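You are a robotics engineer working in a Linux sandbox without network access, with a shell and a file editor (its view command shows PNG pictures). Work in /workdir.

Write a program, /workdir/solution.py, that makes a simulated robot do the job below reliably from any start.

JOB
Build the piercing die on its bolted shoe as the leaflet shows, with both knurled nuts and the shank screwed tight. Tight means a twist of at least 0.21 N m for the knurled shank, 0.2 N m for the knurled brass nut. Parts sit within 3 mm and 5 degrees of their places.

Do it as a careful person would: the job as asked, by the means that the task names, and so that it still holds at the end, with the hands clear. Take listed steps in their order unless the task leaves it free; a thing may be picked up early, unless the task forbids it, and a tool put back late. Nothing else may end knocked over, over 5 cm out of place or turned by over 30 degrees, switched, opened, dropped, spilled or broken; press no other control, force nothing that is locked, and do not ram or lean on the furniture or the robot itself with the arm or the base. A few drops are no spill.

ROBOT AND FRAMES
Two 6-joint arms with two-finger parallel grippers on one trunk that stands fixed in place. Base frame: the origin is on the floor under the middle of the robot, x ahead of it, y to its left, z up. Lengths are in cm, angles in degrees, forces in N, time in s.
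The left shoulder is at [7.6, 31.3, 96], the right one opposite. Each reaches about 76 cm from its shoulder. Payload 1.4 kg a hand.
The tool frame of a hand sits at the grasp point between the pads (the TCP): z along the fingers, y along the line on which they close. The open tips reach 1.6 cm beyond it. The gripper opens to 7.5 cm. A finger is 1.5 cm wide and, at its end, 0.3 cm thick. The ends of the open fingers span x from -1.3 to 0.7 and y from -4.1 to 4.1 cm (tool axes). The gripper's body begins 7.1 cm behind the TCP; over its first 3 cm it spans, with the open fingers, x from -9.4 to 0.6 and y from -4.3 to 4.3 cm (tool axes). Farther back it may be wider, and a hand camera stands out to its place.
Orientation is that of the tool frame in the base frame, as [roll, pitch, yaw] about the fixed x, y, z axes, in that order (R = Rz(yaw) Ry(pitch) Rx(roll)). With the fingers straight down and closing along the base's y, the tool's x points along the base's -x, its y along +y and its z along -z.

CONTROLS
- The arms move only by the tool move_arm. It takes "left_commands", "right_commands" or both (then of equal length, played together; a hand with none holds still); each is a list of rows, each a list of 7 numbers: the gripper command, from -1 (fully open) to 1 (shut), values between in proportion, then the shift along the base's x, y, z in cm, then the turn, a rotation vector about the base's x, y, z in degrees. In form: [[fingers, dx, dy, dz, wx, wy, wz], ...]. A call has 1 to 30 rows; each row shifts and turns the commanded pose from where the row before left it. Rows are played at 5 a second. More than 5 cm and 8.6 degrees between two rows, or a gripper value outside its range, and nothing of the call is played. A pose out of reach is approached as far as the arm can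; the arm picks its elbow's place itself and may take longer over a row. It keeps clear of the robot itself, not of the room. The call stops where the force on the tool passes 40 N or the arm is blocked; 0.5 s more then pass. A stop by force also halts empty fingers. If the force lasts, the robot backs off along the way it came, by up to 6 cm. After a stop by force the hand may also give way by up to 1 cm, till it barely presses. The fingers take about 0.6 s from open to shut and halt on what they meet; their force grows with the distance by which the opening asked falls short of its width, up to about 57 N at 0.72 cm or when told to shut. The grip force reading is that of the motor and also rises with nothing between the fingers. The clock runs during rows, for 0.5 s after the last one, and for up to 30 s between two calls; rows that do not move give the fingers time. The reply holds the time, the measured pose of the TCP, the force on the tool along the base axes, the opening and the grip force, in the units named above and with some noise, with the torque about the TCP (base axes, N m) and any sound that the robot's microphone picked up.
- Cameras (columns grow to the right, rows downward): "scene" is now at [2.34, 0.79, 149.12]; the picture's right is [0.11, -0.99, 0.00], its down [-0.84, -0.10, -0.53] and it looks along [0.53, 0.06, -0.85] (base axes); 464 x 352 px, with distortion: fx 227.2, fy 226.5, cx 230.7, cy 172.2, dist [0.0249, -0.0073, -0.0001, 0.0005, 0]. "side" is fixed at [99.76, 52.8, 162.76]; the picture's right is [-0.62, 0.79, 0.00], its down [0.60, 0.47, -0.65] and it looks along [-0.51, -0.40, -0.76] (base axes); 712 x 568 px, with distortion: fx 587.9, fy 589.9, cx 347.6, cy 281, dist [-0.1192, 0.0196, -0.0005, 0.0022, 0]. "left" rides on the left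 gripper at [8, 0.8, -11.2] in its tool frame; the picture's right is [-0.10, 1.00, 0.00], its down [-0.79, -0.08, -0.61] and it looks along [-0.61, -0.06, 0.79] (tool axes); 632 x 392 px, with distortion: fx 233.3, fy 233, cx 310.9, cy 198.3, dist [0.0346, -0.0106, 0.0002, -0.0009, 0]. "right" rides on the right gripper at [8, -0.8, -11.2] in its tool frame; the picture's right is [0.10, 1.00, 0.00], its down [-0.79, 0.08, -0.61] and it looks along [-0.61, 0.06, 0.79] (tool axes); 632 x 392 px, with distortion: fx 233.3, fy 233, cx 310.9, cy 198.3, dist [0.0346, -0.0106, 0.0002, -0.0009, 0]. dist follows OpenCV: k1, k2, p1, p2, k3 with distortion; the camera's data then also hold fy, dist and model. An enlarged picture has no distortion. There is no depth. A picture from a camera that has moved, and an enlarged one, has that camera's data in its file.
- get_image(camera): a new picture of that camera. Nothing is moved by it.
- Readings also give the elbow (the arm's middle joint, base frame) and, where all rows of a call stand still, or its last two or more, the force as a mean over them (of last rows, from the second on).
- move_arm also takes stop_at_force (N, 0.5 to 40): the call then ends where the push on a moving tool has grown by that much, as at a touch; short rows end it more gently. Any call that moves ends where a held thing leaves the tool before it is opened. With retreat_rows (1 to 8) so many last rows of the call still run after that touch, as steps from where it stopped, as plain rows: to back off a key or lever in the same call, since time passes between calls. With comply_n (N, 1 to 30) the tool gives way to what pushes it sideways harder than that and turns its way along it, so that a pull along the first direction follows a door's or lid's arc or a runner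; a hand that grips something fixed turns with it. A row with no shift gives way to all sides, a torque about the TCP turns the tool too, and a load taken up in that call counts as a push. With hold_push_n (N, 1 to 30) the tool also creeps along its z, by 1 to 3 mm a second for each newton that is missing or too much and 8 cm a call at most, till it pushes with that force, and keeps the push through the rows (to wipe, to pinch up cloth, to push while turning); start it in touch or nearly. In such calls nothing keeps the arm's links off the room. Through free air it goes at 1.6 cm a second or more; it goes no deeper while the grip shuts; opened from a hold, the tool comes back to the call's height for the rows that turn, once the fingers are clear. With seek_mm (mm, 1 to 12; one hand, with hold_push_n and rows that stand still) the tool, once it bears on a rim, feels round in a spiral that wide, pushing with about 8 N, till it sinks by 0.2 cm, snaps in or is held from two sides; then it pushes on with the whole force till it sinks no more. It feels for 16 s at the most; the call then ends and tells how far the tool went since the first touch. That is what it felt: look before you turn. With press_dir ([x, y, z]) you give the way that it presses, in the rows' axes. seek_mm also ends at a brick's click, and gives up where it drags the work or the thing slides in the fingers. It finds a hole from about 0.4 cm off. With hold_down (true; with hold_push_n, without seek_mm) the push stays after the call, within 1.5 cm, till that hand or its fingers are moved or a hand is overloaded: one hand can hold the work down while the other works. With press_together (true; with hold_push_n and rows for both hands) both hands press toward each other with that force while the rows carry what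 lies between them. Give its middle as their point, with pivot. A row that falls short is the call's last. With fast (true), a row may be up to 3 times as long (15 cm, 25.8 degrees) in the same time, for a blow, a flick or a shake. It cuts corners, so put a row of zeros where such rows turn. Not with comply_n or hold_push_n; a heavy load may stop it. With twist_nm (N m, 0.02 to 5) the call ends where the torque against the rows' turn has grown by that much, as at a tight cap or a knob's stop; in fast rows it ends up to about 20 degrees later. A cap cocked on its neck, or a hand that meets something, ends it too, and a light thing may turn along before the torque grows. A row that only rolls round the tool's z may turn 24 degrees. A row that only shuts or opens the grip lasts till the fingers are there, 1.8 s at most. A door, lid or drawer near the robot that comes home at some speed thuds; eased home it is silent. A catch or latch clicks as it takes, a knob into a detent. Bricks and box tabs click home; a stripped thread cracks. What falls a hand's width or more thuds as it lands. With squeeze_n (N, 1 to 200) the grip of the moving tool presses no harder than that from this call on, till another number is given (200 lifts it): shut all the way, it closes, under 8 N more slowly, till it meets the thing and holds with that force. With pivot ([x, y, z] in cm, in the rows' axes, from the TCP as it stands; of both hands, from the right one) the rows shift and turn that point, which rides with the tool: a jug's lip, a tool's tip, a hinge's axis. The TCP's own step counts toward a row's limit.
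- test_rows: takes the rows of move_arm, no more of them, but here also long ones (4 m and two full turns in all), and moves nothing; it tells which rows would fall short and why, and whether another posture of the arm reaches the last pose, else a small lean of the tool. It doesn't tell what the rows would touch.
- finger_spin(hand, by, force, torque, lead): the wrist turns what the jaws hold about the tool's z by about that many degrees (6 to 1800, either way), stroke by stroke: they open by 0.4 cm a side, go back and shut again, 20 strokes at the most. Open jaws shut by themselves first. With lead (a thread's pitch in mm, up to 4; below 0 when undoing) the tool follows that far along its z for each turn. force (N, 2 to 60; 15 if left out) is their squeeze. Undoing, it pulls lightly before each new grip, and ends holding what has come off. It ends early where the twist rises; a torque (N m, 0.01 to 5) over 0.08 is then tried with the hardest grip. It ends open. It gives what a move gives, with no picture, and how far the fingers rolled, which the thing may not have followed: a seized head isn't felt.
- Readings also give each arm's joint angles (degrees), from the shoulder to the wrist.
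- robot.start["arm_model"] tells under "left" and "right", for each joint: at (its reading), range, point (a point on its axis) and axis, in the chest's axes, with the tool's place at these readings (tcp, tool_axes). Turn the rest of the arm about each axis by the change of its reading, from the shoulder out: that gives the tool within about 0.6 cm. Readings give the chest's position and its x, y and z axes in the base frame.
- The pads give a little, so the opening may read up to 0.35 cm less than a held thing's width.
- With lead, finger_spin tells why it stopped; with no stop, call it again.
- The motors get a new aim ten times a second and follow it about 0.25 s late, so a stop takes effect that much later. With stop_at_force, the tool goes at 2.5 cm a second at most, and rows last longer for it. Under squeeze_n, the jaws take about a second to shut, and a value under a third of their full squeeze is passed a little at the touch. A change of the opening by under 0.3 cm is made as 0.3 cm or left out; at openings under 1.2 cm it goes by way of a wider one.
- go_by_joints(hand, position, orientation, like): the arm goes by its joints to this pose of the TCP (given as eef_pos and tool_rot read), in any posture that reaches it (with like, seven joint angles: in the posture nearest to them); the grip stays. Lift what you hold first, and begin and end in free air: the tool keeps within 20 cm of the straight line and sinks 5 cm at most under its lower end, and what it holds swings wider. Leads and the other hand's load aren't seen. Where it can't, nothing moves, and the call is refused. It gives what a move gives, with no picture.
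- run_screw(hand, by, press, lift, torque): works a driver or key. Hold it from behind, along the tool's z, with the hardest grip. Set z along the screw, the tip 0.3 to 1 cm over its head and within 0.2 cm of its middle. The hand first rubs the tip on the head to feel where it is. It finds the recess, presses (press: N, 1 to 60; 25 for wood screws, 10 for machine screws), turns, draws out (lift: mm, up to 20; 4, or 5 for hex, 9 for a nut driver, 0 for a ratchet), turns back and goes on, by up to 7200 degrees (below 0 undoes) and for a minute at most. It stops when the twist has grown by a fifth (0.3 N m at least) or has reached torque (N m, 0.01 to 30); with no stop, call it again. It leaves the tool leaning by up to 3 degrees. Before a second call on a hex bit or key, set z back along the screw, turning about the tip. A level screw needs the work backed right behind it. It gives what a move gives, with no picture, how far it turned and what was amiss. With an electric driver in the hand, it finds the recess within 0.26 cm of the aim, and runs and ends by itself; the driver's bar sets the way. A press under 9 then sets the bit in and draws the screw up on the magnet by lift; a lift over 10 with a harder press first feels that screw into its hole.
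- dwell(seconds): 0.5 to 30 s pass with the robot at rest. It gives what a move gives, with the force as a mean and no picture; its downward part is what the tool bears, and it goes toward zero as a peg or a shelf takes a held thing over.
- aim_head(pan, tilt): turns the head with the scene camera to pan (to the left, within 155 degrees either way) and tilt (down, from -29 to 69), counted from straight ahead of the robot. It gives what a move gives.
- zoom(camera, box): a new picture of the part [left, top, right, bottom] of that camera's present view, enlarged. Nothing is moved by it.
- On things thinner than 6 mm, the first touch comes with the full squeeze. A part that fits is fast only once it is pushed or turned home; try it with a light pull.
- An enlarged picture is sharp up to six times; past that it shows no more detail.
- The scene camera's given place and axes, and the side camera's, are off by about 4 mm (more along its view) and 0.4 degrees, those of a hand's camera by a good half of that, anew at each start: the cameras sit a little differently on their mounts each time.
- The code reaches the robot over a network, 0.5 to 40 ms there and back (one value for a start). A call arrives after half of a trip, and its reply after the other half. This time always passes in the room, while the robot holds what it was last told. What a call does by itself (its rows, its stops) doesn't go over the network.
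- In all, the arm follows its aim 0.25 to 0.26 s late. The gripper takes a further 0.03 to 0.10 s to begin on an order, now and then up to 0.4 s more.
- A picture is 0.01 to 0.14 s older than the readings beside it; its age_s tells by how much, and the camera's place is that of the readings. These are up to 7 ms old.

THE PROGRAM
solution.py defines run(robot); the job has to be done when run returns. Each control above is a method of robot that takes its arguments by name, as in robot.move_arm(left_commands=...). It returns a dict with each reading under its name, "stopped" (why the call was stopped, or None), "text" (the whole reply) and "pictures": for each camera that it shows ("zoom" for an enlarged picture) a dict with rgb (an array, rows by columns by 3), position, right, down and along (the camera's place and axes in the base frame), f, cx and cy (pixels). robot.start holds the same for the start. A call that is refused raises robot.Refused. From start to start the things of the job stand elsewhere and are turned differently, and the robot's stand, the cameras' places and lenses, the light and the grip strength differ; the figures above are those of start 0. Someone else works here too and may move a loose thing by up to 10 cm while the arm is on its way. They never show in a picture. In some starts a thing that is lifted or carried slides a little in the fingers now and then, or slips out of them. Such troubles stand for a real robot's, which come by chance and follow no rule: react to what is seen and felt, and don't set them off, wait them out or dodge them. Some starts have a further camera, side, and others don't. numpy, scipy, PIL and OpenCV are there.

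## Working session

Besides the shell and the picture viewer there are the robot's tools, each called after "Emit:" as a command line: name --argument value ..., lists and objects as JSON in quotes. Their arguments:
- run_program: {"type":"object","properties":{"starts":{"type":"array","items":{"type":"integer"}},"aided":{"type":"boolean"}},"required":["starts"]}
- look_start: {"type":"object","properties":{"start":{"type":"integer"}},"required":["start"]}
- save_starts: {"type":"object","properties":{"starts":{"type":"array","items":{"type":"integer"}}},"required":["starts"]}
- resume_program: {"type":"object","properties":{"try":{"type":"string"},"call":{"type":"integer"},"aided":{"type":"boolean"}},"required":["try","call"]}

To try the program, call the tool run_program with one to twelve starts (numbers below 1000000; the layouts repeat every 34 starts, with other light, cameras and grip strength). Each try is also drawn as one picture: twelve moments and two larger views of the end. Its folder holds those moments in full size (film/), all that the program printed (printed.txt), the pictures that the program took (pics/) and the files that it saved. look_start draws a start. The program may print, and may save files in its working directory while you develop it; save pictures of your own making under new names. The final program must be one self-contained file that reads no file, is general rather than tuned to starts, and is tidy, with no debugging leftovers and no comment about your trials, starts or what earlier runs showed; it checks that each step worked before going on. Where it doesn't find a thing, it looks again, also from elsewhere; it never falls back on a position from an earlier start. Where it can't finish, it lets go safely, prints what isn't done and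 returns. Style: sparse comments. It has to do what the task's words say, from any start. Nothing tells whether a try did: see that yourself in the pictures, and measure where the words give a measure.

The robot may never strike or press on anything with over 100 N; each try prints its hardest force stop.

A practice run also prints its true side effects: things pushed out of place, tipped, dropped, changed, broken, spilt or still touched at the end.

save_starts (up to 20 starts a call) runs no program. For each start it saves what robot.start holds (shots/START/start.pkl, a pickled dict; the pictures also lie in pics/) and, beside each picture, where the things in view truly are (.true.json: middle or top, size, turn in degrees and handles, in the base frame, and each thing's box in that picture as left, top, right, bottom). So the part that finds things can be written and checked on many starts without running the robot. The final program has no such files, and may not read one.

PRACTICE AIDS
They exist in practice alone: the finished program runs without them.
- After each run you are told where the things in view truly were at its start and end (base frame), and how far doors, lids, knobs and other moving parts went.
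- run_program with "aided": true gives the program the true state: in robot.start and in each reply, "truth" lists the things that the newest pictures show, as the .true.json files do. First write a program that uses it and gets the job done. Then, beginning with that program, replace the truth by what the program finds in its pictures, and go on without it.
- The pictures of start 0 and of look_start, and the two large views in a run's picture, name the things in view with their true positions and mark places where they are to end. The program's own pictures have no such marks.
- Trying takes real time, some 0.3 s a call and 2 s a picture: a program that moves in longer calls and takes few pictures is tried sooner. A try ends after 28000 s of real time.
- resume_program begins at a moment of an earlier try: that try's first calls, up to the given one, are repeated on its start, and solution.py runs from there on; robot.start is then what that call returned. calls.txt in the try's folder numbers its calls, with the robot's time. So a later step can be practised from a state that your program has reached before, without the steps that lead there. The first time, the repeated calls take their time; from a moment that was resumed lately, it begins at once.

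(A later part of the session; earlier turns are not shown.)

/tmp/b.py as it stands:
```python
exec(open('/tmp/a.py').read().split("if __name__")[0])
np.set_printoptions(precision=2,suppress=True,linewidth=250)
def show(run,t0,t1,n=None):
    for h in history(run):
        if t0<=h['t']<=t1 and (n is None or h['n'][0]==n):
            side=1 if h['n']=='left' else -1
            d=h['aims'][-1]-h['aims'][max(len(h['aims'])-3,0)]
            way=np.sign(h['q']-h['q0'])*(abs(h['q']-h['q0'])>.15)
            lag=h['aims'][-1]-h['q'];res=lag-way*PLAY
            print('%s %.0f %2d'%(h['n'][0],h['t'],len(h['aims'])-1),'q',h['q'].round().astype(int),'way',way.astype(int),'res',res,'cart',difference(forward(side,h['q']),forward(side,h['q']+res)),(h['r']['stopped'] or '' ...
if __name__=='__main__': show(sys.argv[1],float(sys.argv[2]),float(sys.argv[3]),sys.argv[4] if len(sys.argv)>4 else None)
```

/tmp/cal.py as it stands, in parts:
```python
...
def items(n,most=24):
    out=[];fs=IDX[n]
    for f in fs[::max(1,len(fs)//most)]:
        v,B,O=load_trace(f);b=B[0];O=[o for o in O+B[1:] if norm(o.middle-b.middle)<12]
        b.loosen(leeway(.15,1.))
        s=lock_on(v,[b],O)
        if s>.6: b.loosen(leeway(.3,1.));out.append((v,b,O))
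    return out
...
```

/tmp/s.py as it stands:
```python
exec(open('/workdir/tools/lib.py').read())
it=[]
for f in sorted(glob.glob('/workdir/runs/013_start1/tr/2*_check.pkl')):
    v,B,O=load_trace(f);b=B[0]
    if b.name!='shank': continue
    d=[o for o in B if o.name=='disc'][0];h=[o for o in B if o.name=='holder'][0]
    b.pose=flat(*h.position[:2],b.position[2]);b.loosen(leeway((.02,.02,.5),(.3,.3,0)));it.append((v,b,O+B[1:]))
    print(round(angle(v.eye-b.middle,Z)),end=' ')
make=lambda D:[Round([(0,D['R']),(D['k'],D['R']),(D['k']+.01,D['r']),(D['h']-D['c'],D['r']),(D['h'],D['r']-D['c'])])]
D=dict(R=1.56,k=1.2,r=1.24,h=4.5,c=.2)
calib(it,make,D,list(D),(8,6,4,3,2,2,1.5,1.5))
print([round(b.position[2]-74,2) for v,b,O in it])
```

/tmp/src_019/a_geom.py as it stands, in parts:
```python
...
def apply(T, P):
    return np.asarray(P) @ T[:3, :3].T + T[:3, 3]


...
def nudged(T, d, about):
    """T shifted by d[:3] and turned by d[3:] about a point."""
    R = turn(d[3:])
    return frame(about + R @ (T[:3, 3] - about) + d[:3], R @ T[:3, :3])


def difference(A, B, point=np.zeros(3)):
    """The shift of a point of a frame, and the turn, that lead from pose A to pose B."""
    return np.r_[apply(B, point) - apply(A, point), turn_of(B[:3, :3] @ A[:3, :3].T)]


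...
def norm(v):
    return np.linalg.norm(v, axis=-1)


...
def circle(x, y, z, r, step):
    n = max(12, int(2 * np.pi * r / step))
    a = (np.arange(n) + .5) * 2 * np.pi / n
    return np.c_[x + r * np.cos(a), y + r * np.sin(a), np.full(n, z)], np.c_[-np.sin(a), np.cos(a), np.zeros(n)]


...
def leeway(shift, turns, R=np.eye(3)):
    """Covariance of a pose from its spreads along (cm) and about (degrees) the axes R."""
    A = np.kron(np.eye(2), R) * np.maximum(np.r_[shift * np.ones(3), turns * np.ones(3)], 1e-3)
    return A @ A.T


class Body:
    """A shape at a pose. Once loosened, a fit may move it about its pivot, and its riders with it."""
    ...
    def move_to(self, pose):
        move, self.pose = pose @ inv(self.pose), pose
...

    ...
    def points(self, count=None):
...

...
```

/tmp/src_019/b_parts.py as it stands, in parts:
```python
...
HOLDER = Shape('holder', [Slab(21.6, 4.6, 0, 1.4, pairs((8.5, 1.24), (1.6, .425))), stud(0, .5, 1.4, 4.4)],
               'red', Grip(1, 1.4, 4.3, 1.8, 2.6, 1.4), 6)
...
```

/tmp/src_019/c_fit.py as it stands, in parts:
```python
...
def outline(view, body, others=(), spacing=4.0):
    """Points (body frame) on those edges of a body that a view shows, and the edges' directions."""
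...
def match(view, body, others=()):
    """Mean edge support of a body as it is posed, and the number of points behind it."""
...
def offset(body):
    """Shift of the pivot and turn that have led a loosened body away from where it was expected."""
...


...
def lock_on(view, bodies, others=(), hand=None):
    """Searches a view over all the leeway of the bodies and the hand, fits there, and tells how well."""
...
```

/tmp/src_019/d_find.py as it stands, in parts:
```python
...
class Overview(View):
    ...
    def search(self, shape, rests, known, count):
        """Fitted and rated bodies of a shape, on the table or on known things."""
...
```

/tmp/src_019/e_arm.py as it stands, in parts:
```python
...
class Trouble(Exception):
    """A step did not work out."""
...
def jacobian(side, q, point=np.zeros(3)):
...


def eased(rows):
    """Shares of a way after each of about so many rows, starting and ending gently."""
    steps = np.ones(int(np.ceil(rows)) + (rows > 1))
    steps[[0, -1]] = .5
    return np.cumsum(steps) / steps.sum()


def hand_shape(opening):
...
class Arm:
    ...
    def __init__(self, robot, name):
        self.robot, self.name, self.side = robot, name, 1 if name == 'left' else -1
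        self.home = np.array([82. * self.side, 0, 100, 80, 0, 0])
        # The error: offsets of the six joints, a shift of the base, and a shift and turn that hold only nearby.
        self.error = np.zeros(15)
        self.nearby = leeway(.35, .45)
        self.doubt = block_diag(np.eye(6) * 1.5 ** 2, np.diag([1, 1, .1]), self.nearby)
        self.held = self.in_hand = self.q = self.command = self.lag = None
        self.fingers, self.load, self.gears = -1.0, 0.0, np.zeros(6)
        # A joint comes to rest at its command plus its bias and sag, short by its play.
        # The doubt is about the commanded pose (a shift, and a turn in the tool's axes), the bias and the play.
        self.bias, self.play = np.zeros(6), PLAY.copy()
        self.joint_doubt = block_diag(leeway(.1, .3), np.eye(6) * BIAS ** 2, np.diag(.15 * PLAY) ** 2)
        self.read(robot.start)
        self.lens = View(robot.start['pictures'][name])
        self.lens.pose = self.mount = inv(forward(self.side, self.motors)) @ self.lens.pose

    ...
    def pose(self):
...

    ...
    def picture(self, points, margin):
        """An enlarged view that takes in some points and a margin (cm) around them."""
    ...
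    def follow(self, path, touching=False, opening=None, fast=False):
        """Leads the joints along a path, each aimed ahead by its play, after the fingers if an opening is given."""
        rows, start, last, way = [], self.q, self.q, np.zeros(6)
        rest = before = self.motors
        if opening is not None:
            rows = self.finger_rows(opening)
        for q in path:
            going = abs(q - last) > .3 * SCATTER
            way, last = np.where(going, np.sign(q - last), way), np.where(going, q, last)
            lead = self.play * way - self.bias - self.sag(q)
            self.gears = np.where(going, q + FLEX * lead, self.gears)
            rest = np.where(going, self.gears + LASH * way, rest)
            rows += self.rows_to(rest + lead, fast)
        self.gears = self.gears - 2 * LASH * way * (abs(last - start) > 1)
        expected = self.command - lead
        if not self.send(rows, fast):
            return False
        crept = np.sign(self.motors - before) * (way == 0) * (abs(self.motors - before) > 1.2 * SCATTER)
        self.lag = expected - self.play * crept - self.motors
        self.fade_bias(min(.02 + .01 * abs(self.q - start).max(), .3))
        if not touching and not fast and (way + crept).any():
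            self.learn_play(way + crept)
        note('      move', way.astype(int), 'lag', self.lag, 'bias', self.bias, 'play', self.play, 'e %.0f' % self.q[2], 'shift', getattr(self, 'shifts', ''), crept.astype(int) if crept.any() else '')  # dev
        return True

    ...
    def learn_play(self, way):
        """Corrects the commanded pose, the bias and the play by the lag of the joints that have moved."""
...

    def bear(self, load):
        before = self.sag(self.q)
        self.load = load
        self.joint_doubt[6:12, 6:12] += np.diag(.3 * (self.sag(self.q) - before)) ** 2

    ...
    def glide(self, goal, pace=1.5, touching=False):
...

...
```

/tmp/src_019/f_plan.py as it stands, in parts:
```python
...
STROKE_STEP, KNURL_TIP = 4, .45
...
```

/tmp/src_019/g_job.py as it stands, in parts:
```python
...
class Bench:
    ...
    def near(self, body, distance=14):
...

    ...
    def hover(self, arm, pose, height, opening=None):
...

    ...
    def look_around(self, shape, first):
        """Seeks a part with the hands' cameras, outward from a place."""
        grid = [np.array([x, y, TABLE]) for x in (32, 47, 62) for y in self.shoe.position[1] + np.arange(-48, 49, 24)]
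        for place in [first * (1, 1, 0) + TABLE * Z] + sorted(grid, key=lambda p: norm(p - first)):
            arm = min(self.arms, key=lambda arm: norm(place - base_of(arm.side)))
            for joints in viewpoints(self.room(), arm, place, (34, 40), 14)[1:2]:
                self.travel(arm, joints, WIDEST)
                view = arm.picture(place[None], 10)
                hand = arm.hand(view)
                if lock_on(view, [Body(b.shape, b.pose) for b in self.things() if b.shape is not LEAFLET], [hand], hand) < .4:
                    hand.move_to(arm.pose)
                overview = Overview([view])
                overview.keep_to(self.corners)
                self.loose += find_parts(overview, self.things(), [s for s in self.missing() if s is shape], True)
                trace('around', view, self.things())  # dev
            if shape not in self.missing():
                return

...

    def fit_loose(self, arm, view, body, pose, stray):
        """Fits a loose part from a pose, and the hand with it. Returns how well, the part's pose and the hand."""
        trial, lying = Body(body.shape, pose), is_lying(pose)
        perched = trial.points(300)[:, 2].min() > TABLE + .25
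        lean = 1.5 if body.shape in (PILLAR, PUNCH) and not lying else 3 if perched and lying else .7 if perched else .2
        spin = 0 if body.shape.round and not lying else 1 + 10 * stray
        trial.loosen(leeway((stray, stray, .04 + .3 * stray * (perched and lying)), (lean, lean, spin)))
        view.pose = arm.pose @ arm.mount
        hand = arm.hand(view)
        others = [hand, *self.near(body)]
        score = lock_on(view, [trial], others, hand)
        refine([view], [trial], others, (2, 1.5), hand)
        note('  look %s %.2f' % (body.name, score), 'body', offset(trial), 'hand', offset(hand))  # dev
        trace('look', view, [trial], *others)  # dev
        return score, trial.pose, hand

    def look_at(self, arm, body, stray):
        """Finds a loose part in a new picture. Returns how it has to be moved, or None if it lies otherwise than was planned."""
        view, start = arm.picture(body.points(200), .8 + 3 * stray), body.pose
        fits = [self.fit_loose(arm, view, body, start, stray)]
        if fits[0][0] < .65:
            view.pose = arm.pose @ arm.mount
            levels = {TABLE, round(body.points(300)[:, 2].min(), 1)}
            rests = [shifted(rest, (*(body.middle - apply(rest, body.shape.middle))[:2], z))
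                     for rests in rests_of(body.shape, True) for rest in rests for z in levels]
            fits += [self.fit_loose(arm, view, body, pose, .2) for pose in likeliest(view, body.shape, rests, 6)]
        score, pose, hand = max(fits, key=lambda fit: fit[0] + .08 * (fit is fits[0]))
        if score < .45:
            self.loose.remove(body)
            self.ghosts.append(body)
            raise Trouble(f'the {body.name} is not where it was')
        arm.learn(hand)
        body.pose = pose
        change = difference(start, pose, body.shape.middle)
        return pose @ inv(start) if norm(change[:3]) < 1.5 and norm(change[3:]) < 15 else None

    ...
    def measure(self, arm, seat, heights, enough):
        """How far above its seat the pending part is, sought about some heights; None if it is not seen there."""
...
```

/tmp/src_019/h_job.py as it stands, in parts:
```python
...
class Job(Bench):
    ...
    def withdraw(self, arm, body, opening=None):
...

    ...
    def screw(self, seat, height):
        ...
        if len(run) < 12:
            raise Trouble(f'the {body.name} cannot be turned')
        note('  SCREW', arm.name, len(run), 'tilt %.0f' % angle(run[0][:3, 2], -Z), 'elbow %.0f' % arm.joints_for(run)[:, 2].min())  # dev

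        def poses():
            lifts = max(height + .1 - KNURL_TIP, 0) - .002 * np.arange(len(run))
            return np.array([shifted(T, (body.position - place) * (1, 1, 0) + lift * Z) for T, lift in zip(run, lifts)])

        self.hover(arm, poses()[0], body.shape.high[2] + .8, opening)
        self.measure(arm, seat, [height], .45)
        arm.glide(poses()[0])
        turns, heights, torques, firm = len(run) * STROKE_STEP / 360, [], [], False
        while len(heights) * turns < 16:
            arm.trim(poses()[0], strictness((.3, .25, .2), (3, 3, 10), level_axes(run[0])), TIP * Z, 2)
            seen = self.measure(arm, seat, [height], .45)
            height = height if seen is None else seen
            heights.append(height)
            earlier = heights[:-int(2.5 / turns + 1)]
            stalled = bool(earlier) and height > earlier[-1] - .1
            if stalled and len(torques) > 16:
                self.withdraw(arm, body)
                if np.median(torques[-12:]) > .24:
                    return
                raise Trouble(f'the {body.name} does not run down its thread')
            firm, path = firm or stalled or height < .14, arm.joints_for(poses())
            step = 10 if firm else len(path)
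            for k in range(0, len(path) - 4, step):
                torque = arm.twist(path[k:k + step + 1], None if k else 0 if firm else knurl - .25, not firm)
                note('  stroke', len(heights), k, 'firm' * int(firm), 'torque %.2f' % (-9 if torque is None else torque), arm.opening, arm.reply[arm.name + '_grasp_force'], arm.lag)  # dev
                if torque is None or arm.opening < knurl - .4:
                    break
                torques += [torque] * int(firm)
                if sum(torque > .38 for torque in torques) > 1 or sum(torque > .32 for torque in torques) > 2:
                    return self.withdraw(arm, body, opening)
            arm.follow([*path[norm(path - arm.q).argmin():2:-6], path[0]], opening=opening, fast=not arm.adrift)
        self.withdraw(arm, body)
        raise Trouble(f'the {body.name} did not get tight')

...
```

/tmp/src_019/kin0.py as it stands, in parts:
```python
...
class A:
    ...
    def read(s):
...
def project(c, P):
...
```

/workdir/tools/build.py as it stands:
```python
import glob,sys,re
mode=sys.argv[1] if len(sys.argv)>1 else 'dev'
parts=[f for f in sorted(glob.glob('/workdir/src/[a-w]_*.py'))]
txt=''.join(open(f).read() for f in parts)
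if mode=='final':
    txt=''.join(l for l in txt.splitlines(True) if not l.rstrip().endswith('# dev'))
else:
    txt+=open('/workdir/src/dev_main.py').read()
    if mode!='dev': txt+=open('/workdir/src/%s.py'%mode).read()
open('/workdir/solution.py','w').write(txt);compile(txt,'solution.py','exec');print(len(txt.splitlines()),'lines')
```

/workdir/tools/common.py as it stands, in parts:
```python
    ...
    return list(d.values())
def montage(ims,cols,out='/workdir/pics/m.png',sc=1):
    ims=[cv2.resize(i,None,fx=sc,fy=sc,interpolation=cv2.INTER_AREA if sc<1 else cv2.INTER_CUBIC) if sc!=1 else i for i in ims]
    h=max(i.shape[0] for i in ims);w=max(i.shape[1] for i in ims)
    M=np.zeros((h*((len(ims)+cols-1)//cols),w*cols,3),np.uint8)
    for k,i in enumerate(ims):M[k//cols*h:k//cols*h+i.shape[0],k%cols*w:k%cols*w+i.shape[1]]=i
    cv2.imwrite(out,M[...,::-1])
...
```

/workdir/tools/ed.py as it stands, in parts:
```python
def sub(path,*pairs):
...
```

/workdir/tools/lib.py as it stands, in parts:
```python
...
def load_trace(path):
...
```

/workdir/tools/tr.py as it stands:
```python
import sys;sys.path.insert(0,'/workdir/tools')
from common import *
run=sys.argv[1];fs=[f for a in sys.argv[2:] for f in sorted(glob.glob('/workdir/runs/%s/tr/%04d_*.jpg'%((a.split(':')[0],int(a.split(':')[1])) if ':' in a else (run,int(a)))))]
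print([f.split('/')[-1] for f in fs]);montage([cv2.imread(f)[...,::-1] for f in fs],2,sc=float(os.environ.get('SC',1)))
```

```bash
cd /workdir && cat /tmp/p6.py; grep -n "def load_trace" -A22 tools/lib.py; grep -n "^def lock_on" -A40 src/c_fit.py
```

```text
exec(open('/workdir/tools/lib.py').read())
np.set_printoptions(precision=2,suppress=True,linewidth=200)
class FA:
    def __init__(s,h,v,held): s.h=h; s.pose=h.expected; s.give=h.give; s.held=held
    def hand(s,*views):
        return Body(s.h.shape,s.pose,list(views)+s.held).loosen(s.give,np.zeros(3))
for f in sys.argv[1:]:
    v,bodies,others=load_trace('/workdir/runs/%s.pkl'%f.replace(':','/tr/'))
    hand=others[0];hand.riders=[v]+others[1:];hand.move_to(hand.expected)
    b=Job.__new__(Job);b.shoe=Body(SHOE,bodies[0].pose);b.built={s:Body(x.shape,x.pose) for s,x in zip(SEATS,bodies[1:])};b.pending=None
    t=time.time()
    try:
        h=b.locate_hand(FA(hand,v,others[1:]),[v],others[1:]);refine([v],b.assembly,[h,*others[1:]],(3,2,1.5),h);print(f,'OK %.2f'%agreement(v,b.assembly,[h]+others[1:]),offset(h),'%.1fs'%(time.time()-t))
    except Trouble as e: print(f,e,'%.1fs'%(time.time()-t))
46:def load_trace(path):
47-    d=pickle.load(open(path,'rb'));T=d['pose']
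48-    v=View(dict(rgb=cv2.imdecode(d['png'],1),f=d['f'],cx=d['centre'][0],cy=d['centre'][1],position=T[:3,3],right=T[:3,0],down=T[:3,1],along=T[:3,2]))
49-    def un(t):
50-        b=Body(hand_shape(t[5]) if t[0]=='hand' else SH[t[0]],t[1]);b.give,b.expected,b.pivot=t[2:5];return b
51-    return v,[un(t) for t in d['bodies']],[un(t) for t in d['others']]
204:def lock_on(view, bodies, others=(), hand=None):
205-    """Searches a view over all the leeway of the bodies and the hand, fits there, and tells how well."""
206-    movers = [b for b in [*bodies, hand] if b is not None and b.give is not None]
207-    lines = [(b, *outline(view, b, [*bodies, *others])) for b in bodies]
208-    lines = [(*drawn(view, b, P, D), np.stack([sensitivity(view, apply(b.pose, P), np.tile(e, (len(P), 1)), b, movers)
209-                                               for e in np.eye(2)], 1)) for b, P, D in lines if len(P)]
210-    if sum(len(line[0]) for line in lines) < 15:
211-        return 0.0
212-    uv, n, G = (np.concatenate(v) for v in zip(*lines))
213-    give, mean = block_diag(*(b.give for b in movers)), G.mean(0)
214-    drift = mean @ give @ mean.T + np.eye(2)
215-    gain = give @ mean.T @ np.linalg.inv(drift)
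216-    draws = np.random.default_rng(0).multivariate_normal(np.zeros(len(give)), give - gain @ mean @ give, 60, check_valid='ignore')
217-    draws[0] = 0
218-    warp = np.sqrt(np.mean(((G @ draws.T) * n[..., None]).sum(1) ** 2))
219-    scale = float(np.clip(2 / warp, .25, .7))
220-    field = cv2.resize(view.edges, None, fx=scale, fy=scale, interpolation=cv2.INTER_AREA)
221-    reach = int(min(3.5 * np.sqrt(drift.diagonal().max()) + 4, 260) * scale)
222-    grid = np.stack(np.meshgrid(*[np.arange(-reach, reach + 1) / scale] * 2), -1)
223-    likely = np.exp(-((grid @ np.linalg.inv(drift)) * grid).sum(-1) / 40).astype(np.float32)
224-    peaks = []
225-    for draw in draws[:int(np.clip(8 * (warp * scale) ** 2, 4, 60))]:
226-        score, at = peak(slide(field, (uv + G @ draw + .5) * scale - .5, n, reach, 1.2) * likely)
227-        peaks.append((score, draw + gain @ (at - reach) / scale))
228-    things = movers + [rider for mover in movers for rider in mover.riders]
229-
230-    def state():
231-        return [(thing, thing.pose, getattr(thing, 'expected', None)) for thing in things]
232-
233-    def restore(saved):
234-        for thing, pose, expected in saved:
235-            thing.pose, thing.expected = pose, expected
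236-
237-    start, tried = state(), []
238-    for _, step in sorted(peaks, key=lambda p: -p[0])[:5] + [(0, 0 * draws[0])]:
239-        restore(start)
240-        advance(movers, step)
241-        refine([view], bodies, others, (12, 9, 7, 5, 3, 2) if scale < .4 else (6, 4, 3, 2), hand)
242-        strain = sum(offset(b) @ np.linalg.solve(b.give, offset(b)) for b in movers if b is hand or len(movers) == 1)
243-        tried.append((agreement(view, bodies, others) - min(.004 * strain, .1), state()))
244-        if tried[-1][0] > .8:
```

```bash
cd /workdir && cat > /tmp/p7.py <<'E'
exec(open('/workdir/tools/lib.py').read())
np.set_printoptions(precision=2,suppress=True,linewidth=200)
R='/workdir/runs/019_start19/tr/'
v2,b2,o2=load_trace(R+'0508_look.pkl')
v,b,o=load_trace(R+'0490_look.pkl')
hand=o[0];hand.riders=[v];hand.move_to(hand.expected)
print('hand give sd',np.sqrt(hand.give.diagonal()),'508',np.sqrt(o2[0].give.diagonal()))
print('hand 490',hand.pose[:3,3],'508',o2[0].pose[:3,3], b[0].expected[:3,3], b2[0].pose[:3,3],difference(b[0].expected,b2[0].pose))
body=Body(HOLDER,b2[0].pose)
im=v.rgb.copy()
P,_=outline(v,body,[body],3)
for u,w in v.project(apply(body.pose,P)): cv2.circle(im,(int(u),int(w)),1,(0,255,0),-1)
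start=hand.pose;best=[]
for s in np.random.default_rng(0).normal(size=(20,6))*np.repeat([1.5,1],3):
    hand.give=leeway(1.5,2);hand.move_to(nudged(start,s,start[:3,3]))
    best.append((lock_on(v,[body],[hand],hand),difference(start,hand.pose)))
for x in sorted(best,key=lambda x:-x[0])[:4]: print(x)
cv2.imwrite('pics/m.png',im[...,::-1])
E
python3 /tmp/p7.py; python3 /tmp/b.py 019_start19 694 722 r
```

```text
hand give sd [0.38 0.36 0.34 0.46 0.45 0.45] 508 [0.38 0.38 0.36 0.48 0.47 0.48]
hand 490 [ 67.99 -48.26  78.44] 508 [ 68.8  -48.68  81.48] [ 69.87 -48.07  74.  ] [ 70.03 -48.04  74.  ] [ 0.15  0.03 -0.   -0.06 -0.02 -0.04]
(np.float64(0.9944863854020525), array([ 0.99, -0.64,  2.13, -0.55, -2.37, -0.24]))
(np.float64(0.9933274930582424), array([ 0.99, -0.64,  2.13, -0.56, -2.36, -0.24]))
(np.float64(0.993279410059898), array([ 0.99, -0.64,  2.13, -0.55, -2.37, -0.24]))
(np.float64(0.9930621651571617), array([ 0.99, -0.64,  2.13, -0.56, -2.37, -0.24]))
r 695  4 q [43 50 62 30 -6 -3] way [ 0 -1 -1  1  0  0] res [-0.33  0.8  -2.64  1.3   0.36 -0.25] cart [ 0.54  0.21  0.61  0.7  -0.11 -0.3 ]  
r 701 21 q [-21  72  44  22  27  31] way [-1  1 -1 -1  1  1] res [ 0.35 -1.47 -2.45  1.16  0.18 -0.67] cart [ 1.02  0.13  3.   -0.38 -2.47  0.05]  
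r 706  8 q [-12  68  46  12  -5   0] way [ 1 -1  1 -1 -1 -1] res [ 0.1   3.29 -2.31  0.97  0.38 -0.53] cart [-0.07  0.28 -2.41  1.02  1.73  0.09]  
r 712 22 q [-82   0  99  80   0   0] way [-1 -1  1  1  1 -1] res [ 0.35 -0.17  0.63  0.05  0.35 -0.87] cart [ 0.26  0.32 -0.16  0.56 -0.27 -0.52]  
r 719 20 q [-21  70  43  21  28  31] way [ 1  1 -1 -1  1  1] res [ 0.26  1.13 -2.81  1.64 -0.16 -0.54] cart [ 0.34  0.17  0.23  0.29  0.12 -0.19]  
r 721  1 q [-20  72  43  19  27  31] way [ 1  1 -1 -1 -1  1] res [ 0.11  1.11 -2.01  1.71  0.09 -0.53] cart [-0.01  0.2  -0.29  0.75  0.84 -0.15]  
```

View /workdir/pics/m.png

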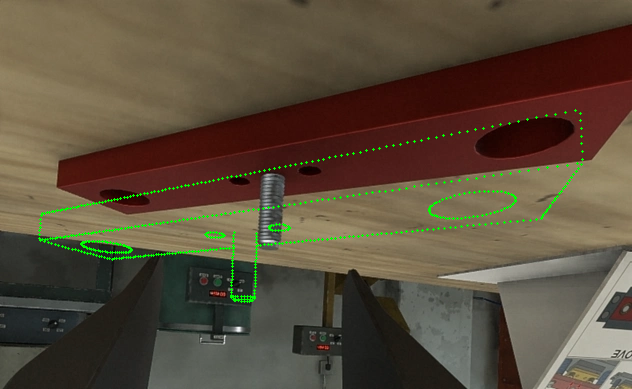

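```bash
cd /workdir && cat > /tmp/ring.py <<'E'
import re,glob,numpy as np
import matplotlib; matplotlib.use('Agg'); import matplotlib.pyplot as plt
rows=[]
for f in sorted(glob.glob('runs/01[789]_start*/log.txt')):
    L=open(f).read().split('\n'); mv=None; tprev=0
    for l in L:
        m=re.match(r'(\d+) (\d+)\s+move \[(.*?)\] lag \[(.*?)\] bias \[(.*?)\] play \[(.*?)\] e (\d+)',l)
        if m: mv=(np.array(m.group(3).split(),float),np.array(m.group(4).split(),float),int(m.group(2))-tprev,int(m.group(7)),int(m.group(1))); tprev=int(m.group(2)); continue
        m=re.search(r'(look|check) .*hand \[(.*?)\]',l)
        if m and mv is not None:
            h=np.array(m.group(2).split(),float); w,lag,dt,e,n=mv
            rows.append((lag[1]+.55*lag[2],h[2],dt,e,w[1],n,f)); mv=None
A=np.array([r[:5] for r in rows])
fig,ax=plt.subplots(1,2,figsize=(12,5))
for a,sel in zip(ax,(A[:,2]>=4,A[:,2]<4)): a.scatter(A[sel,0],A[sel,1],c=A[sel,4],s=6,cmap='brg'); a.grid()
plt.savefig('pics/m.png',dpi=90)
for r in rows:
    if abs(r[1])>.7 or (abs(r[0])>1.5 and r[2]>3): print(np.round(r[:6],2),r[6][5:17])
E
python3 /tmp/ring.py 2>&1 | tail -40
```

```text
Traceback (most recent call last):
  File "/tmp/ring.py", line 2, in <module>
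    import matplotlib; matplotlib.use('Agg'); import matplotlib.pyplot as plt
    ^^^^^^^^^^^^^^^^^
ModuleNotFoundError: No module named 'matplotlib'
```

```bash
cd /workdir && sed -i '/matplotlib/d; /^fig,ax/d; /^for a,sel/d; /plt.savefig/d' /tmp/ring.py && cat >> /tmp/ring.py <<'E'
for name,sel in (('long',A[:,2]>=4),('short',A[:,2]<4)):
    print(name,sel.sum(),'corr %.2f'%np.corrcoef(A[sel,0],A[sel,1])[0,1],'sd dz %.2f'%A[sel,1].std())
    for lo,hi in ((-9,-1.2),(-1.2,-.7),(-.7,-.3),(-.3,.3),(.3,.7),(.7,9)):
        s=sel&(A[:,0]>=lo)&(A[:,0]<hi)
        if s.any(): print('   ',lo,hi,s.sum(),'mean dz %.2f sd %.2f'%(A[s,1].mean(),A[s,1].std()))
E
python3 /tmp/ring.py 2>&1 | tail -40
```

```text
[ -1.2    1.14   8.    40.    -1.   631.  ] 017_start15/
[ 4.70e-01 -1.17e+00  3.00e+00  5.10e+01 -1.00e+00  6.34e+02] 017_start15/
[ 3.00e-01  1.42e+00  7.00e+00  5.30e+01 -1.00e+00  3.36e+02] 017_start16/
[-1.83e+00  7.00e-02  5.00e+00  4.60e+01  1.00e+00  4.97e+02] 018_start11/
[-2.38e+00  3.50e-01  6.00e+00  4.40e+01  1.00e+00  4.89e+02] 019_start19/
[ 1.61e+00 -2.10e-01  4.00e+00  5.50e+01 -1.00e+00  5.62e+02] 019_start4/l
[ 2.14e+00 -1.40e-01  4.00e+00  5.00e+01 -1.00e+00  6.97e+02] 019_start4/l
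[-2.00e-02 -9.80e-01  5.00e+00  3.90e+01 -1.00e+00  7.22e+02] 019_start4/l
[  0.86   0.98   4.    38.    -1.   725.  ] 019_start4/l
[-2.07e+00 -6.00e-02  7.00e+00  6.20e+01  1.00e+00  5.73e+02] 019_start9/l
long 530 corr -0.04 sd dz 0.19
    -9 -1.2 8 mean dz 0.17 sd 0.39
    -1.2 -0.7 19 mean dz 0.02 sd 0.13
    -0.7 -0.3 99 mean dz 0.01 sd 0.19
    -0.3 0.3 333 mean dz 0.01 sd 0.16
    0.3 0.7 54 mean dz 0.04 sd 0.27
    0.7 9 17 mean dz 0.05 sd 0.27
short 1627 corr -0.15 sd dz 0.07
    -9 -1.2 28 mean dz 0.07 sd 0.11
    -1.2 -0.7 30 mean dz 0.04 sd 0.09
    -0.7 -0.3 238 mean dz 0.00 sd 0.07
    -0.3 0.3 1165 mean dz 0.00 sd 0.06
    0.3 0.7 104 mean dz -0.01 sd 0.14
    0.7 9 62 mean dz -0.01 sd 0.05
```

```bash
cd /workdir && cat > /tmp/probe.py <<'E'
import re,glob,numpy as np,collections
S=collections.defaultdict(list)
for f in sorted(glob.glob('runs/01[789]_start*/log.txt')):
    cur=None
    for l in open(f):
        m=re.match(r'(\d+) \d+ ([A-Z]+) (\S+) (left|right) cost (\S+) tilt (\S+) elbow (\S+).*final',l)
        if m: cur=[f[5:16],m.group(1),m.group(4)[0],m.group(6),m.group(7),[],[]]; S[m.group(2)].append(cur)
        m=re.search(r'probed \[(.*?)\]',l)
        if m and cur: v=np.array(m.group(1).split(),float); cur[5].append('%.2f(%.2f)'%(v[2],np.hypot(*v[:2])))
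        if 'dipped' in l and cur: cur[6].append(1)
for k,v in S.items():
    print(k,len(v),'first-try',sum(not c[5] for c in v))
    if k in('PILLAR','PUNCH','HOLDER','SHANK','PIN','STRIPPER'):
      for c in v:
        if len(c[5])>(k in ('PIN','SHANK')): print('    ',*c[:5],*c[5])
E
python3 /tmp/probe.py; grep -n "SEATS\|^def \|Seat(" -A0 src/b_parts.py | head -30; sed -n '/^Seat/,$p' src/b_parts.py
```

```text
BLOCK 12 first-try 9
BUTTON 28 first-try 25
PIN 14 first-try 14
SPACER 25 first-try 25
STRIPPER 12 first-try 8
     017_start18 167 l 5 138/69 0.05(0.24)
     018_start12 196 l 25 129/62 -0.01(0.16)
     019_start4/ 231 l 30 125/57 0.06(0.37)
     019_start9/ 223 r -25 92/58 0.08(0.38)
NUT 26 first-try 23
PILLAR 26 first-try 22
     018_start10 333 l 0 68/76 -0.19(0.02) -0.04(0.42)
     018_start11 390 l 20 49/103 -0.14(0.13)
     019_start19 354 l 35 76/65 -0.19(0.16)
     019_start9/ 672 l 50 63/63 -0.39(0.10) -0.35(0.03) -0.14(0.19) -0.40(0.11) -0.19(0.13) -0.15(0.08) -0.05(0.20) -0.24(0.09)
SPRING 24 first-try 24
BUSH 24 first-try 24
HOLDER 15 first-try 11
     017_start16 492 r 0 92/71 -0.47(0.13)
     017_start18 469 l 22 55/100 1.21(1.50)
     018_start13 522 r 0 118/68 -0.05(0.17) -0.09(0.22)
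     019_start19 506 r 31 44/65 -0.01(0.52)
PUNCH 25 first-try 22
     017_start15 654 l 30 103/72 -0.01(0.11)
     019_start19 552 l 30 56/57 0.05(0.15)
     019_start9/ 967 l 50 93/55 0.08(0.54) 0.08(0.35) 0.08(0.61) 0.08(0.40) 0.08(0.47) 0.08(0.67)
DISC 12 first-try 12
SHANK 12 first-try 0
     018_start10 579 r 60 66/68 -0.12(0.07) -0.47(0.09)
     018_start12 640 r -45 139/66 -0.07(0.12) -0.45(0.05)
5:def tube(radius, height, bore, bevel=0.0, sink=0.0):
--
9:def bevelled(radius, z0, z1, bevel):
--
14:def pairs(*holes):
--
18:def stud(x, radius, z0, z1):
--
67:SEATS = [Seat(shape, x, *rest) for shape, xs, *rest in (
--
81:HOLDER_SEAT = next(seat for seat in SEATS if seat.shape is HOLDER)
Seat = namedtuple('Seat', 'shape x z guide entry drop')
SEATS = [Seat(shape, x, *rest) for shape, xs, *rest in (
    (BLOCK, (0,), 2.39, SHOE, 7.39, 0),
    (BUTTON, (-1.6, 1.6), 2.39, BLOCK, 3.99, .9),
    (PIN, (0,), 2.79, BLOCK, 3.99, .2),
    (SPACER, (-4, 4), 3.99, SHOE, 7.39, 0),
    (STRIPPER, (0,), 4.99, SHOE, 7.39, 0),
    (NUT, (-4, 4), 5.79, SHOE, 7.39, .8),
    (PILLAR, (-8.5, 8.5), .4, SHOE, 2.39, 0),
    (SPRING, (-8.5, 8.5), 2.39, PILLAR, 11.2, 0),
    (BUSH, (-8.5, 8.5), 7.59, PILLAR, 11.2, 0),
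    (HOLDER, (0,), 8.39, BUSH, 9.99, 0),
    (PUNCH, (-1.6, 1.6), 5.29, HOLDER, 9.79, .3),
    (DISC, (0,), 10.59, HOLDER, 12.79, 0),
    (SHANK, (0,), 11.39, HOLDER, 12.79, .95)) for x in xs]
HOLDER_SEAT = next(seat for seat in SEATS if seat.shape is HOLDER)

# The upright faces of the holder: the outward way, the point that counts, and the points at which it may be pushed.
Face = namedtuple('Face', 'out mark points')
FACES = [Face(side * Y, 8.5 * end * X, np.outer([9.8, 6], end * X) + 2.3 * side * Y) for end in (1, -1) for side in (1, -1)]
FACES += [Face(end * X, 0 * X, 10.8 * end * X[None]) for end in (1, -1)]
```

```bash
cd /workdir && awk '$1>=967 && $1<=1012' runs/019_start9/log.txt | cut -c1-220 | sed 's/bias.*play/play/; s/play \[[^]]*\]//; s/shift \[[^]]*\]//' | grep -v checkpoint | head -70; SC=1 python3 tools/tr.py 019_start9 986 990
```

```text
967 1277   check holder 0.90 [ 0.03  0.07  0.    0.09  0.15 -0.16] hand [-0.01 -0.02 -0.02  0.18 -0.2   0.07]
967 1277 PUNCH -1.6 left cost 19.1 tilt 50 elbow 93/55 [64.12 23.38 74.6 ] [-0.   -0.01  1.  ] final
968 1286       move [-1 -1  1  1 -1 -1] lag [-0.25 -0.18 -0.14 -0.3   0.44 -0.06]  e 100  
969 1291       move [-1  1 -1 -1  1  1] lag [-0.19 -0.48 -0.07 -0.12 -0.21 -0.33]  e 91  
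970 1291   look punch 0.84 body [ 0.16  0.1  -0.   -0.4  -0.15 -0.  ] hand [-0.06 -0.04  0.2   0.03  0.01 -0.  ]
971 1293       move [ 1  1  1 -1 -1 -1] lag [ 0.18  0.2  -0.24 -0.02  0.07  0.2 ]  e 92  
972 1293   look punch 0.85 body [-0.01  0.01  0.   -0.18 -0.12 -0.  ] hand [ 0.11 -0.12 -0.04  0.   -0.   -0.  ]
973 1294       move [ 1  1  1 -1 -1  1] lag [ 0.22  0.01 -0.04  0.01  0.06  0.01]  e 93  
973 1294   before grip [-0.03 -0.02 -0.02 -0.03  0.03 -0.05]
974 1295   gripped 1.15 53.5 [-0.07 -0.01 -0.03 -0.05  0.1  -0.07]
975 1296       move [ 0 -1 -1  1  0  0] lag [ 0.01 -0.32  0.18 -0.47  0.05 -0.01]  e 92  
976 1300       move [-1 -1  1 -1 -1 -1] lag [ 0.03 -0.39 -0.08 -0.33 -0.49  0.2 ]  e 46  
978 1300   seat look 0.89 0.91 0.84 held [-0.    0.1   0.01  0.12 -0.45  0.  ] hand [ 0.11 -0.04  0.08  0.34 -0.41  0.03]
979 1302       move [ 1 -1  1 -1 -1  1] lag [ 0.09 -0.13 -0.11 -0.34 -0.15  0.08]  e 48  
981 1302   seat look 0.82 0.83 0.92 held [-0.    0.02  0.    0.09 -0.08 -0.  ] hand [-0.34  0.01 -0.22  0.07  0.13 -0.11]
981 1302   hover [-0.45  0.3  -0.36  0.47  0.37 -0.03] 15.6
982 1304       move [ 0  0  0 -1  0  1] lag [ 0.04  0.02 -0.22 -0.32  0.02  0.02]  e 49  
983 1305       move [ 0  0  0 -1  0  0] lag [ 0.06 -0.05  0.21 -0.49 -0.03  0.04]  e 48  
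984 1305       move [ 0  0  0  0 -1 -1] lag [ 0.27  0.15 -0.94  1.01  0.25 -0.37]  e 49  [-1  0  1
985 1306       move [0 0 0 0 1 1] lag [-0.25 -0.13  0.09  0.03 -0.06 -0.12]  e 49  [1 0 0 0 0 0]
986 1307       move [ 0 -1  0  0  0  1] lag [-0.25 -0.39  1.35 -1.42  0.41  0.46]  e 48  [ 1  0 -1
986 1307   steered [-0.03  0.05 -0.02 -0.13 -0.49 -0.11] 1.7
988 1307   seat look 0.87 0.88 0.90 held [-0.    0.04  0.01  0.24  0.1   0.  ] hand [-0.01  0.01  0.02  0.15 -0.09 -0.02]
988 1307   hover [-0.04  0.07 -0.    0.26 -0.48 -0.13] 2.8
989 1309       move [ 0  0  0  0 -1 -1] lag [ 0.01  0.15 -0.77  0.97 -0.2  -0.14]  e 48  [ 0  0  1
990 1310       move [0 0 0 0 1 1] lag [ 0.05  0.01  0.21 -0.71  0.11  0.28]  e 48  [0 0 0 1 0 0]
991 1310       move [0 1 0 0 0 0] lag [ 0.25  0.31 -0.75  0.94 -0.43 -0.11]  e 48  [-1  0  1 -1  1
992 1311       move [0 0 0 0 0 1] lag [ 0.05  0.02 -0.01  0.6   0.1  -0.16]  e 48  [ 0  0  0 -1  0
993 1312       move [0 0 0 0 1 1] lag [-0.23  0.    1.59 -1.51  0.2   0.41]  e 47  [ 1  0 -1  1  0
993 1312   steered [ 0.1  -0.03  0.63 -0.08 -0.14  1.  ] 2.3
995 1312   seat look 0.90 0.91 0.91 held [-0.01  0.04  0.    0.1  -0.01 -0.  ] hand [ 0.    0.04  0.03 -0.11 -0.05  0.01]
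995 1312   hover [ 0.12  0.1   0.66 -0.1  -0.21  1.01] 5.8
996 1313       move [ 0  1  0  0 -1 -1] lag [-0.01  0.25 -0.29  0.87 -0.01 -0.29]  e 47  [ 0  0  0
997 1314       move [0 0 0 0 1 1] lag [ 0.04 -0.21  1.33 -1.06 -0.09  0.07]  e 46  [ 0  0 -1  1  0
998 1315       move [0 1 0 0 0 1] lag [ 0.26  0.26 -0.97  0.86  0.01 -0.39]  e 47  [-1  0  1 -1  0
999 1316       move [0 0 0 0 1 0] lag [-0.25  0.11 -0.13  0.09  0.21  0.04]  e 47  [1 0 0 0 0 0]
999 1316   steered [-0.02  0.01 -0.05 -0.03  0.59  1.14] 0.7
1000 1317       move [0 1 0 0 0 0] lag [ 0.03  0.59 -0.05  1.03  0.51 -0.  ]  e 47  [ 0  0  0 -1 -
1000 1317   dipped [ 0.15 -0.19  0.06 -0.51  0.16  0.98]
1001 1318       move [0 1 0 0 0 0] lag [-0.08  1.03  0.18  1.25  0.72  0.06]  e 47  [ 0  0  0 -1 -
1001 1318   dipped [ 0.42 -0.51  0.16 -1.25 -0.39  0.71]
1003 1318   seat look 0.79 0.83 0.90 held [ 0.    0.    0.01 -0.01  0.07 -0.  ] hand [ 0.01  0.07 -0.09 -0.03  0.07  0.11]
1003 1318   probed [ 0.38 -0.38  0.08 -1.29 -0.26  0.82]
1004 1320       move [ 0 -1  0  0  0  0] lag [-0.03 -0.54  0.82 -0.73 -0.06  0.58]  e 47  [ 0  0 -
1006 1320   seat look 0.83 0.83 0.88 held [ 0.    0.01 -0.    0.38  0.07 -0.  ] hand [-0.02  0.03  0.02 -0.03  0.02  0.01]
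1006 1320   hover [ 0.32 -0.29 -0.38 -0.63  0.22  0.7 ] 17.1
1007 1322       move [ 0 -1  0  1  0 -1] lag [ 0.01 -0.26 -0.76  0.58  0.02  0.08]  e 47  [0 0 1 0
1008 1323       move [ 0 -1  0  0  1  1] lag [ 0.    0.15 -0.75  0.68  0.05 -0.17]  e 47  [ 0  0  
1008 1323   steered [-0.   -0.02  0.01 -0.25  0.65  1.03] 0.8
1010 1323   seat look 0.86 0.88 0.90 held [-0.   -0.01  0.   -0.22  0.03 -0.  ] hand [ 0.03  0.04 -0.01  0.04 -0.04  0.01]
1010 1323   hover [ 0.02 -0.06 -0.   -0.43  0.64  1.05] 2.1
1011 1325       move [0 0 0 0 1 1] lag [ 0.28 -0.12  1.5  -1.49  0.18  0.32]  e 46  [-1  0 -1  1  
1012 1326       move [ 0  1  0  0 -1 -1] lag [-0.29  0.28 -0.28  0.57  0.01  0.11]  e 47  [ 1  0  
1012 1326   steered [ 0.05 -0.01  0.17 -0.24  0.45  0.73] 1.0
[]Traceback (most recent call last):
  File "/workdir/tools/tr.py", line 4, in <module>
    print([f.split('/')[-1] for f in fs]);montage([cv2.imread(f)[...,::-1] for f in fs],2,sc=float(os.environ.get('SC',1)))
                                          ~~~~~~~^^^^^^^^^^^^^^^^^^^^^^^^^^^^^^^^^^^^^^^^^^^^^^^^^^^^^^^^^^^^^^^^^^^^^^^^^^
  File "/workdir/tools/common.py", line 13, in montage
    h=max(i.shape[0] for i in ims);w=max(i.shape[1] for i in ims)
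ValueError: max() iterable argument is empty
```

```bash
cd /workdir && cat tools/ed.py && python3 - <<'E'
exec(open('tools/ed.py').read())
sub('h_job.py',
("""        self.hover(arm, poses()[0], body.shape.high[2] + .8, opening)
        self.measure(arm, seat, [height], .45)
        arm.glide(poses()[0])
        turns, heights, torques, firm = len(run) * STROKE_STEP / 360, [], [], False
        while len(heights) * turns < 16:
""","""        turns, heights, torques, firm, around = len(run) * STROKE_STEP / 360, [], [], False, False
        while len(heights) * turns < 16:
            if not around:
                self.hover(arm, poses()[0], body.shape.high[2] + .8, opening)
                self.measure(arm, seat, [height], .45)
                arm.glide(poses()[0])
"""),
("""                if torque is None or arm.opening < knurl - .4:
                    break
""","""                around = torque is not None and arm.opening > knurl - .4
                if not around:
                    self.withdraw(arm, body, arm.opening + .6)
                    break
"""),
("""            arm.follow([*path[norm(path - arm.q).argmin():2:-6], path[0]], opening=opening, fast=not arm.adrift)
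""","""            if around:
                arm.follow([*path[norm(path - arm.q).argmin():2:-6], path[0]], opening=opening, fast=not arm.adrift)
"""))
sub('e_arm.py',
("""    steps[[0, -1]] = .5
""","""    steps[[0, -1]] = .5
    if rows > 4:
        steps = np.r_[steps[:-1], .7, .35, .15]
"""),
("self.fingers, self.load, self.gears = -1.0, 0.0, np.zeros(6)","self.fingers, self.load, self.gears, self.strays = -1.0, 0.0, np.zeros(6), 0"),
("""            self.learn_play(way + crept)
""","""            self.learn_play(way + crept)
            self.mind_obstacle()
"""),
("""    def bear(self, load):
""","""    def mind_obstacle(self):
        \"\"\"Gives up where move after move ends far from its aim, rather than press on.\"\"\"
        miss = jacobian(self.side, self.motors)[:3] @ self.lag
        self.strays = self.strays + 1 if norm(miss) > 1.8 else 0
        if self.strays > 2:
            self.strays = 0
            self.joint_doubt[:6, :6] += leeway(1, 3)
            raise Trouble('the hand has run against something')

    def bear(self, load):
"""))
sub('g_job.py',
("def fit_loose(self, arm, view, body, pose, stray):","def fit_loose(self, arm, view, body, pose, stray, sway=0.0):"),
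("""        hand = arm.hand(view)
        others = [hand, *self.near(body)]
""","""        hand = arm.hand(view)
        hand.give = hand.give + leeway(sway, sway)
        others = [hand, *self.near(body)]
"""),
("""        view, start = arm.picture(body.points(200), .8 + 3 * stray), body.pose
        fits = [self.fit_loose(arm, view, body, start, stray)]
        if fits[0][0] < .65:
""","""        start = body.pose
        for sway in (0, 1):
            view = arm.picture(body.points(200), .8 + 3 * max(stray, sway))
            fits = [self.fit_loose(arm, view, body, start, stray, sway)]
            if fits[0][0] > .65:
                break
        else:
"""))
E
sed -n '/def look_at(self/,/return pose @/p' src/g_job.py; grep -n "^def leeway" -A6 src/*.py
```

```text
def sub(path,*pairs):
    path='/workdir/src/'+path;s=open(path).read()
    for a,b in pairs:
        assert s.count(a)==1,(path,a,s.count(a));s=s.replace(a,b)
    open(path,'w').write(s)
def between(path,a,b,new):
    path='/workdir/src/'+path;s=open(path).read();assert s.count(a)==1,(a,s.count(a));i=s.index(a);j=s.index(b,i+1) if b else len(s)
    open(path,'w').write(s[:i]+new+s[j:])
    def look_at(self, arm, body, stray):
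        """Finds a loose part in a new picture. Returns how it has to be moved, or None if it lies otherwise than was planned."""
        start = body.pose
        for sway in (0, 1):
            view = arm.picture(body.points(200), .8 + 3 * max(stray, sway))
            fits = [self.fit_loose(arm, view, body, start, stray, sway)]
            if fits[0][0] > .65:
                break
        else:
            view.pose = arm.pose @ arm.mount
            levels = {TABLE, round(body.points(300)[:, 2].min(), 1)}
            rests = [shifted(rest, (*(body.middle - apply(rest, body.shape.middle))[:2], z))
                     for rests in rests_of(body.shape, True) for rest in rests for z in levels]
            fits += [self.fit_loose(arm, view, body, pose, .2) for pose in likeliest(view, body.shape, rests, 6)]
        score, pose, hand = max(fits, key=lambda fit: fit[0] + .08 * (fit is fits[0]))
        if score < .45:
            self.loose.remove(body)
            self.ghosts.append(body)
            raise Trouble(f'the {body.name} is not where it was')
        arm.learn(hand)
        body.pose = pose
        change = difference(start, pose, body.shape.middle)
        return pose @ inv(start) if norm(change[:3]) < 1.5 and norm(change[3:]) < 15 else None
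src/a_geom.py:246:def leeway(shift, turns, R=np.eye(3)):
src/a_geom.py-247-    """Covariance of a pose from its spreads along (cm) and about (degrees) the axes R."""
src/a_geom.py-248-    A = np.kron(np.eye(2), R) * np.maximum(np.r_[shift * np.ones(3), turns * np.ones(3)], 1e-3)
src/a_geom.py-249-    return A @ A.T
src/a_geom.py-250-
src/a_geom.py-251-
src/a_geom.py-252-class Body:
```

```bash
cd /workdir && cat > /tmp/p7.py <<'E'
exec(open('/workdir/tools/lib.py').read())
np.set_printoptions(precision=2,suppress=True,linewidth=200)
R='/workdir/runs/019_start19/tr/'
v,b,o=load_trace(R+'0490_look.pkl')
hand=o[0];hand.riders=[v];hand.move_to(hand.expected);hand.give=hand.give+leeway(1,1)
b[0].pose=b[0].expected
print(lock_on(v,b,o,hand),offset(hand),offset(b[0]))
E
python3 /tmp/p7.py; grep -h "  look " runs/01[789]_start*/log.txt | awk '{k=$1" "$2" "$4; if(k!=p){print $4,$5}; p=k}' | awk '$2<.7{print $1,$2}' | sort | tr '\n' ';'; python3 tools/build.py x_try && for s in 9 4; do timeout 250 python3 tools/fake.py $s 2>&1 | tail -5; grep "Trying\|Stopped\|Not done\|is built" /tmp/fake_start$s/log.txt; done
```

```text
0.7324683108616787 [ 0.81 -0.5   2.07  0.14 -1.14  0.05] [-0.26  0.16 -0.   -0.01  0.03 -2.33]
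button 0.01;button 0.03;holder 0.12;holder 0.21;pin 0.01;pin 0.24;pin 0.48;pin 0.56;pin 0.60;pin 0.66;pin 0.68;shank 0.50;shank 0.55;shank 0.61;shank 0.64;shank 0.68;shank 0.68;spacer 0.61;spacer 0.62;2386 lines
9 t 985 pics 255 calls 773
The die is built, with both nuts and the shank tight.
4 t 977 pics 243 calls 718
The die is built, with both nuts and the shank tight.
```

```bash
cd /workdir && awk '$1>=515 && $1<=560' runs/019_start3/log.txt | cut -c1-200 | grep -v "   move\|checkpoint" | sed 's/right joints allow.*//' | head -40;  awk '$1>=278 && $1<=305 || $1>=415 && $1<=450' runs/019_start4/log.txt | cut -c1-200 | grep -v "   move\|checkpoint" | sed 's/right joints allow.*//' | head -50
```

```text
515 730   check bush 0.81 [0.   0.04 0.01 0.01 0.15 0.  ] hand [-0.03  0.02  0.07 -0.06 -0.02  0.2 ]
515 730 HOLDER 0 right cost 0.0 tilt 0 elbow 129/71 [ 32.33 -33.3   74.  ] [ 0. -0.  1.] final
517 735   look holder 1.01 body [-0.08 -0.34 -0.    0.    0.04  0.03] hand [ 0.03  0.1   0.29  0.   -0.19 -0.  ]
519 737   look holder 1.05 body [ 0.    0.01  0.   -0.02  0.03  0.11] hand [-0.01 -0.06 -0.02  0.05 -0.1  -0.01]
520 738   before grip [-0.11  0.05  0.05  0.09  0.32 -0.35]
521 740   gripped 0.85 58.2 [-0.16  0.03  0.08  0.21  0.4  -0.48]
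522 742    >> move_arm stopped in row 4 (right hand): the held thing left the tool; the commanded pose is now the measured one | 
522 742 TROUBLE 
542 745 survey for ['holder']
542 745   found holder 1.02 [ 32.69 -33.17  74.  ] [ 0. -0.  1.]
542 745 HOLDER 0 right cost 0.0 tilt 0 elbow 129/71 [ 32.69 -33.17  74.  ] [ 0. -0.  1.] final
544 750   look holder 1.03 body [-0.05 -0.3  -0.    0.02  0.03 -0.14] hand [ 0.02  0.1   0.22 -0.07 -0.16  0.  ]
546 751   look holder 1.05 body [-0.   -0.01  0.   -0.01  0.03 -0.12] hand [ 0.02  0.05 -0.04  0.05 -0.09  0.01]
548 753   before grip [-0.06  0.01  0.03 -0.21 -0.16  0.04]
549 755   gripped 0.85 57.6 [-0.08  0.03  0.03 -0.19 -0.07 -0.04]
552 763   seat look 0.97 1.01 0.71 held [ 0.09 -0.09 -0.32  0.    0.1   0.  ] hand [-0.17 -0.08 -0.09  0.05  0.11  0.17]
554 766   seat look 0.99 1.00 0.71 held [-0.   -0.02 -0.03  0.18  0.27 -0.03] hand [ 0.11 -0.15  0.01  0.02 -0.07 -0.11]
554 766   hover [ 0.36  0.02  0.59  0.83 -0.76 -0.14] 4.6
559 771   steered [0.06 0.08 0.23 0.68 0.47 0.04] 1.3
560 772   dipped [-0.03  0.   -0.34  0.08  1.14 -0.  ]
279 303   look nut 0.75 body [-0.09  0.03  0.   -0.05  0.    0.  ] hand [ 0.03 -0.02 -0.13  0.34 -0.03 -0.  ]
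281 305   look nut 0.76 body [-0.    0.01  0.   -0.07  0.    0.  ] hand [ 0.04 -0.08 -0.01  0.3  -0.01 -0.  ]
283 307   before grip [ 0.03  0.01  0.08 -0.09 -0.05  0.03]
284 308   gripped 2.37 60.2 [ 0.01 -0.01  0.1  -0.18  0.04  0.05]
285 310    >> move_arm stopped in row 4 (right hand): the held thing left the tool; the commanded pose is now the measured one | 
285 310 TROUBLE 
305 316 survey for ['nut']
305 316   found nut 0.98 [ 55.65 -42.65  74.  ] [-0.  0.  1.]
305 316 NUT -4 right cost 1.0 tilt -10 elbow 57/60 [ 58.1  -28.12  74.  ] [-0.  0.  1.] final
415 480   look nut 0.78 body [-0.07  0.2   0.   -0.02  0.02 -0.  ] hand [ 0.03 -0.07 -0.02  0.06 -0.1   0.  ]
417 481   look nut 0.74 body [-0.   -0.    0.   -0.04  0.01  0.  ] hand [ 0.    0.02 -0.    0.14 -0.05  0.  ]
421 485   before grip [-0.08  0.03 -0.13 -0.11 -0.8  -0.24]
422 486   gripped 2.34 60.2 [-0.1   0.03 -0.15 -0.14 -0.81 -0.25]
423 488    >> move_arm stopped in row 4 (right hand): the held thing left the tool; the commanded pose is now the measured one | 
423 488 TROUBLE 
443 492 survey for ['nut']
443 492   found nut 0.98 [ 55.68 -42.83  74.  ] [-0.  0.  1.]
443 492 NUT 4 right cost 3.5 tilt 30 elbow 91/58 [ 55.68 -42.83  74.  ] [-0.  0.  1.] final
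445 498   look nut 0.79 body [-0.09  0.04 -0.   -0.02  0.02 -0.  ] hand [ 0.04 -0.02  0.04  0.12 -0.12  0.  ]
447 499   look nut 0.77 body [-0.   -0.   -0.   -0.03  0.01  0.  ] hand [ 0.02  0.    0.01  0.1  -0.02  0.  ]
449 501   before grip [-0.01  0.    0.05 -0.13 -0.32 -0.19]
450 502   gripped 2.31 59.5 [-0.02  0.    0.11 -0.15 -0.4  -0.2 ]
```

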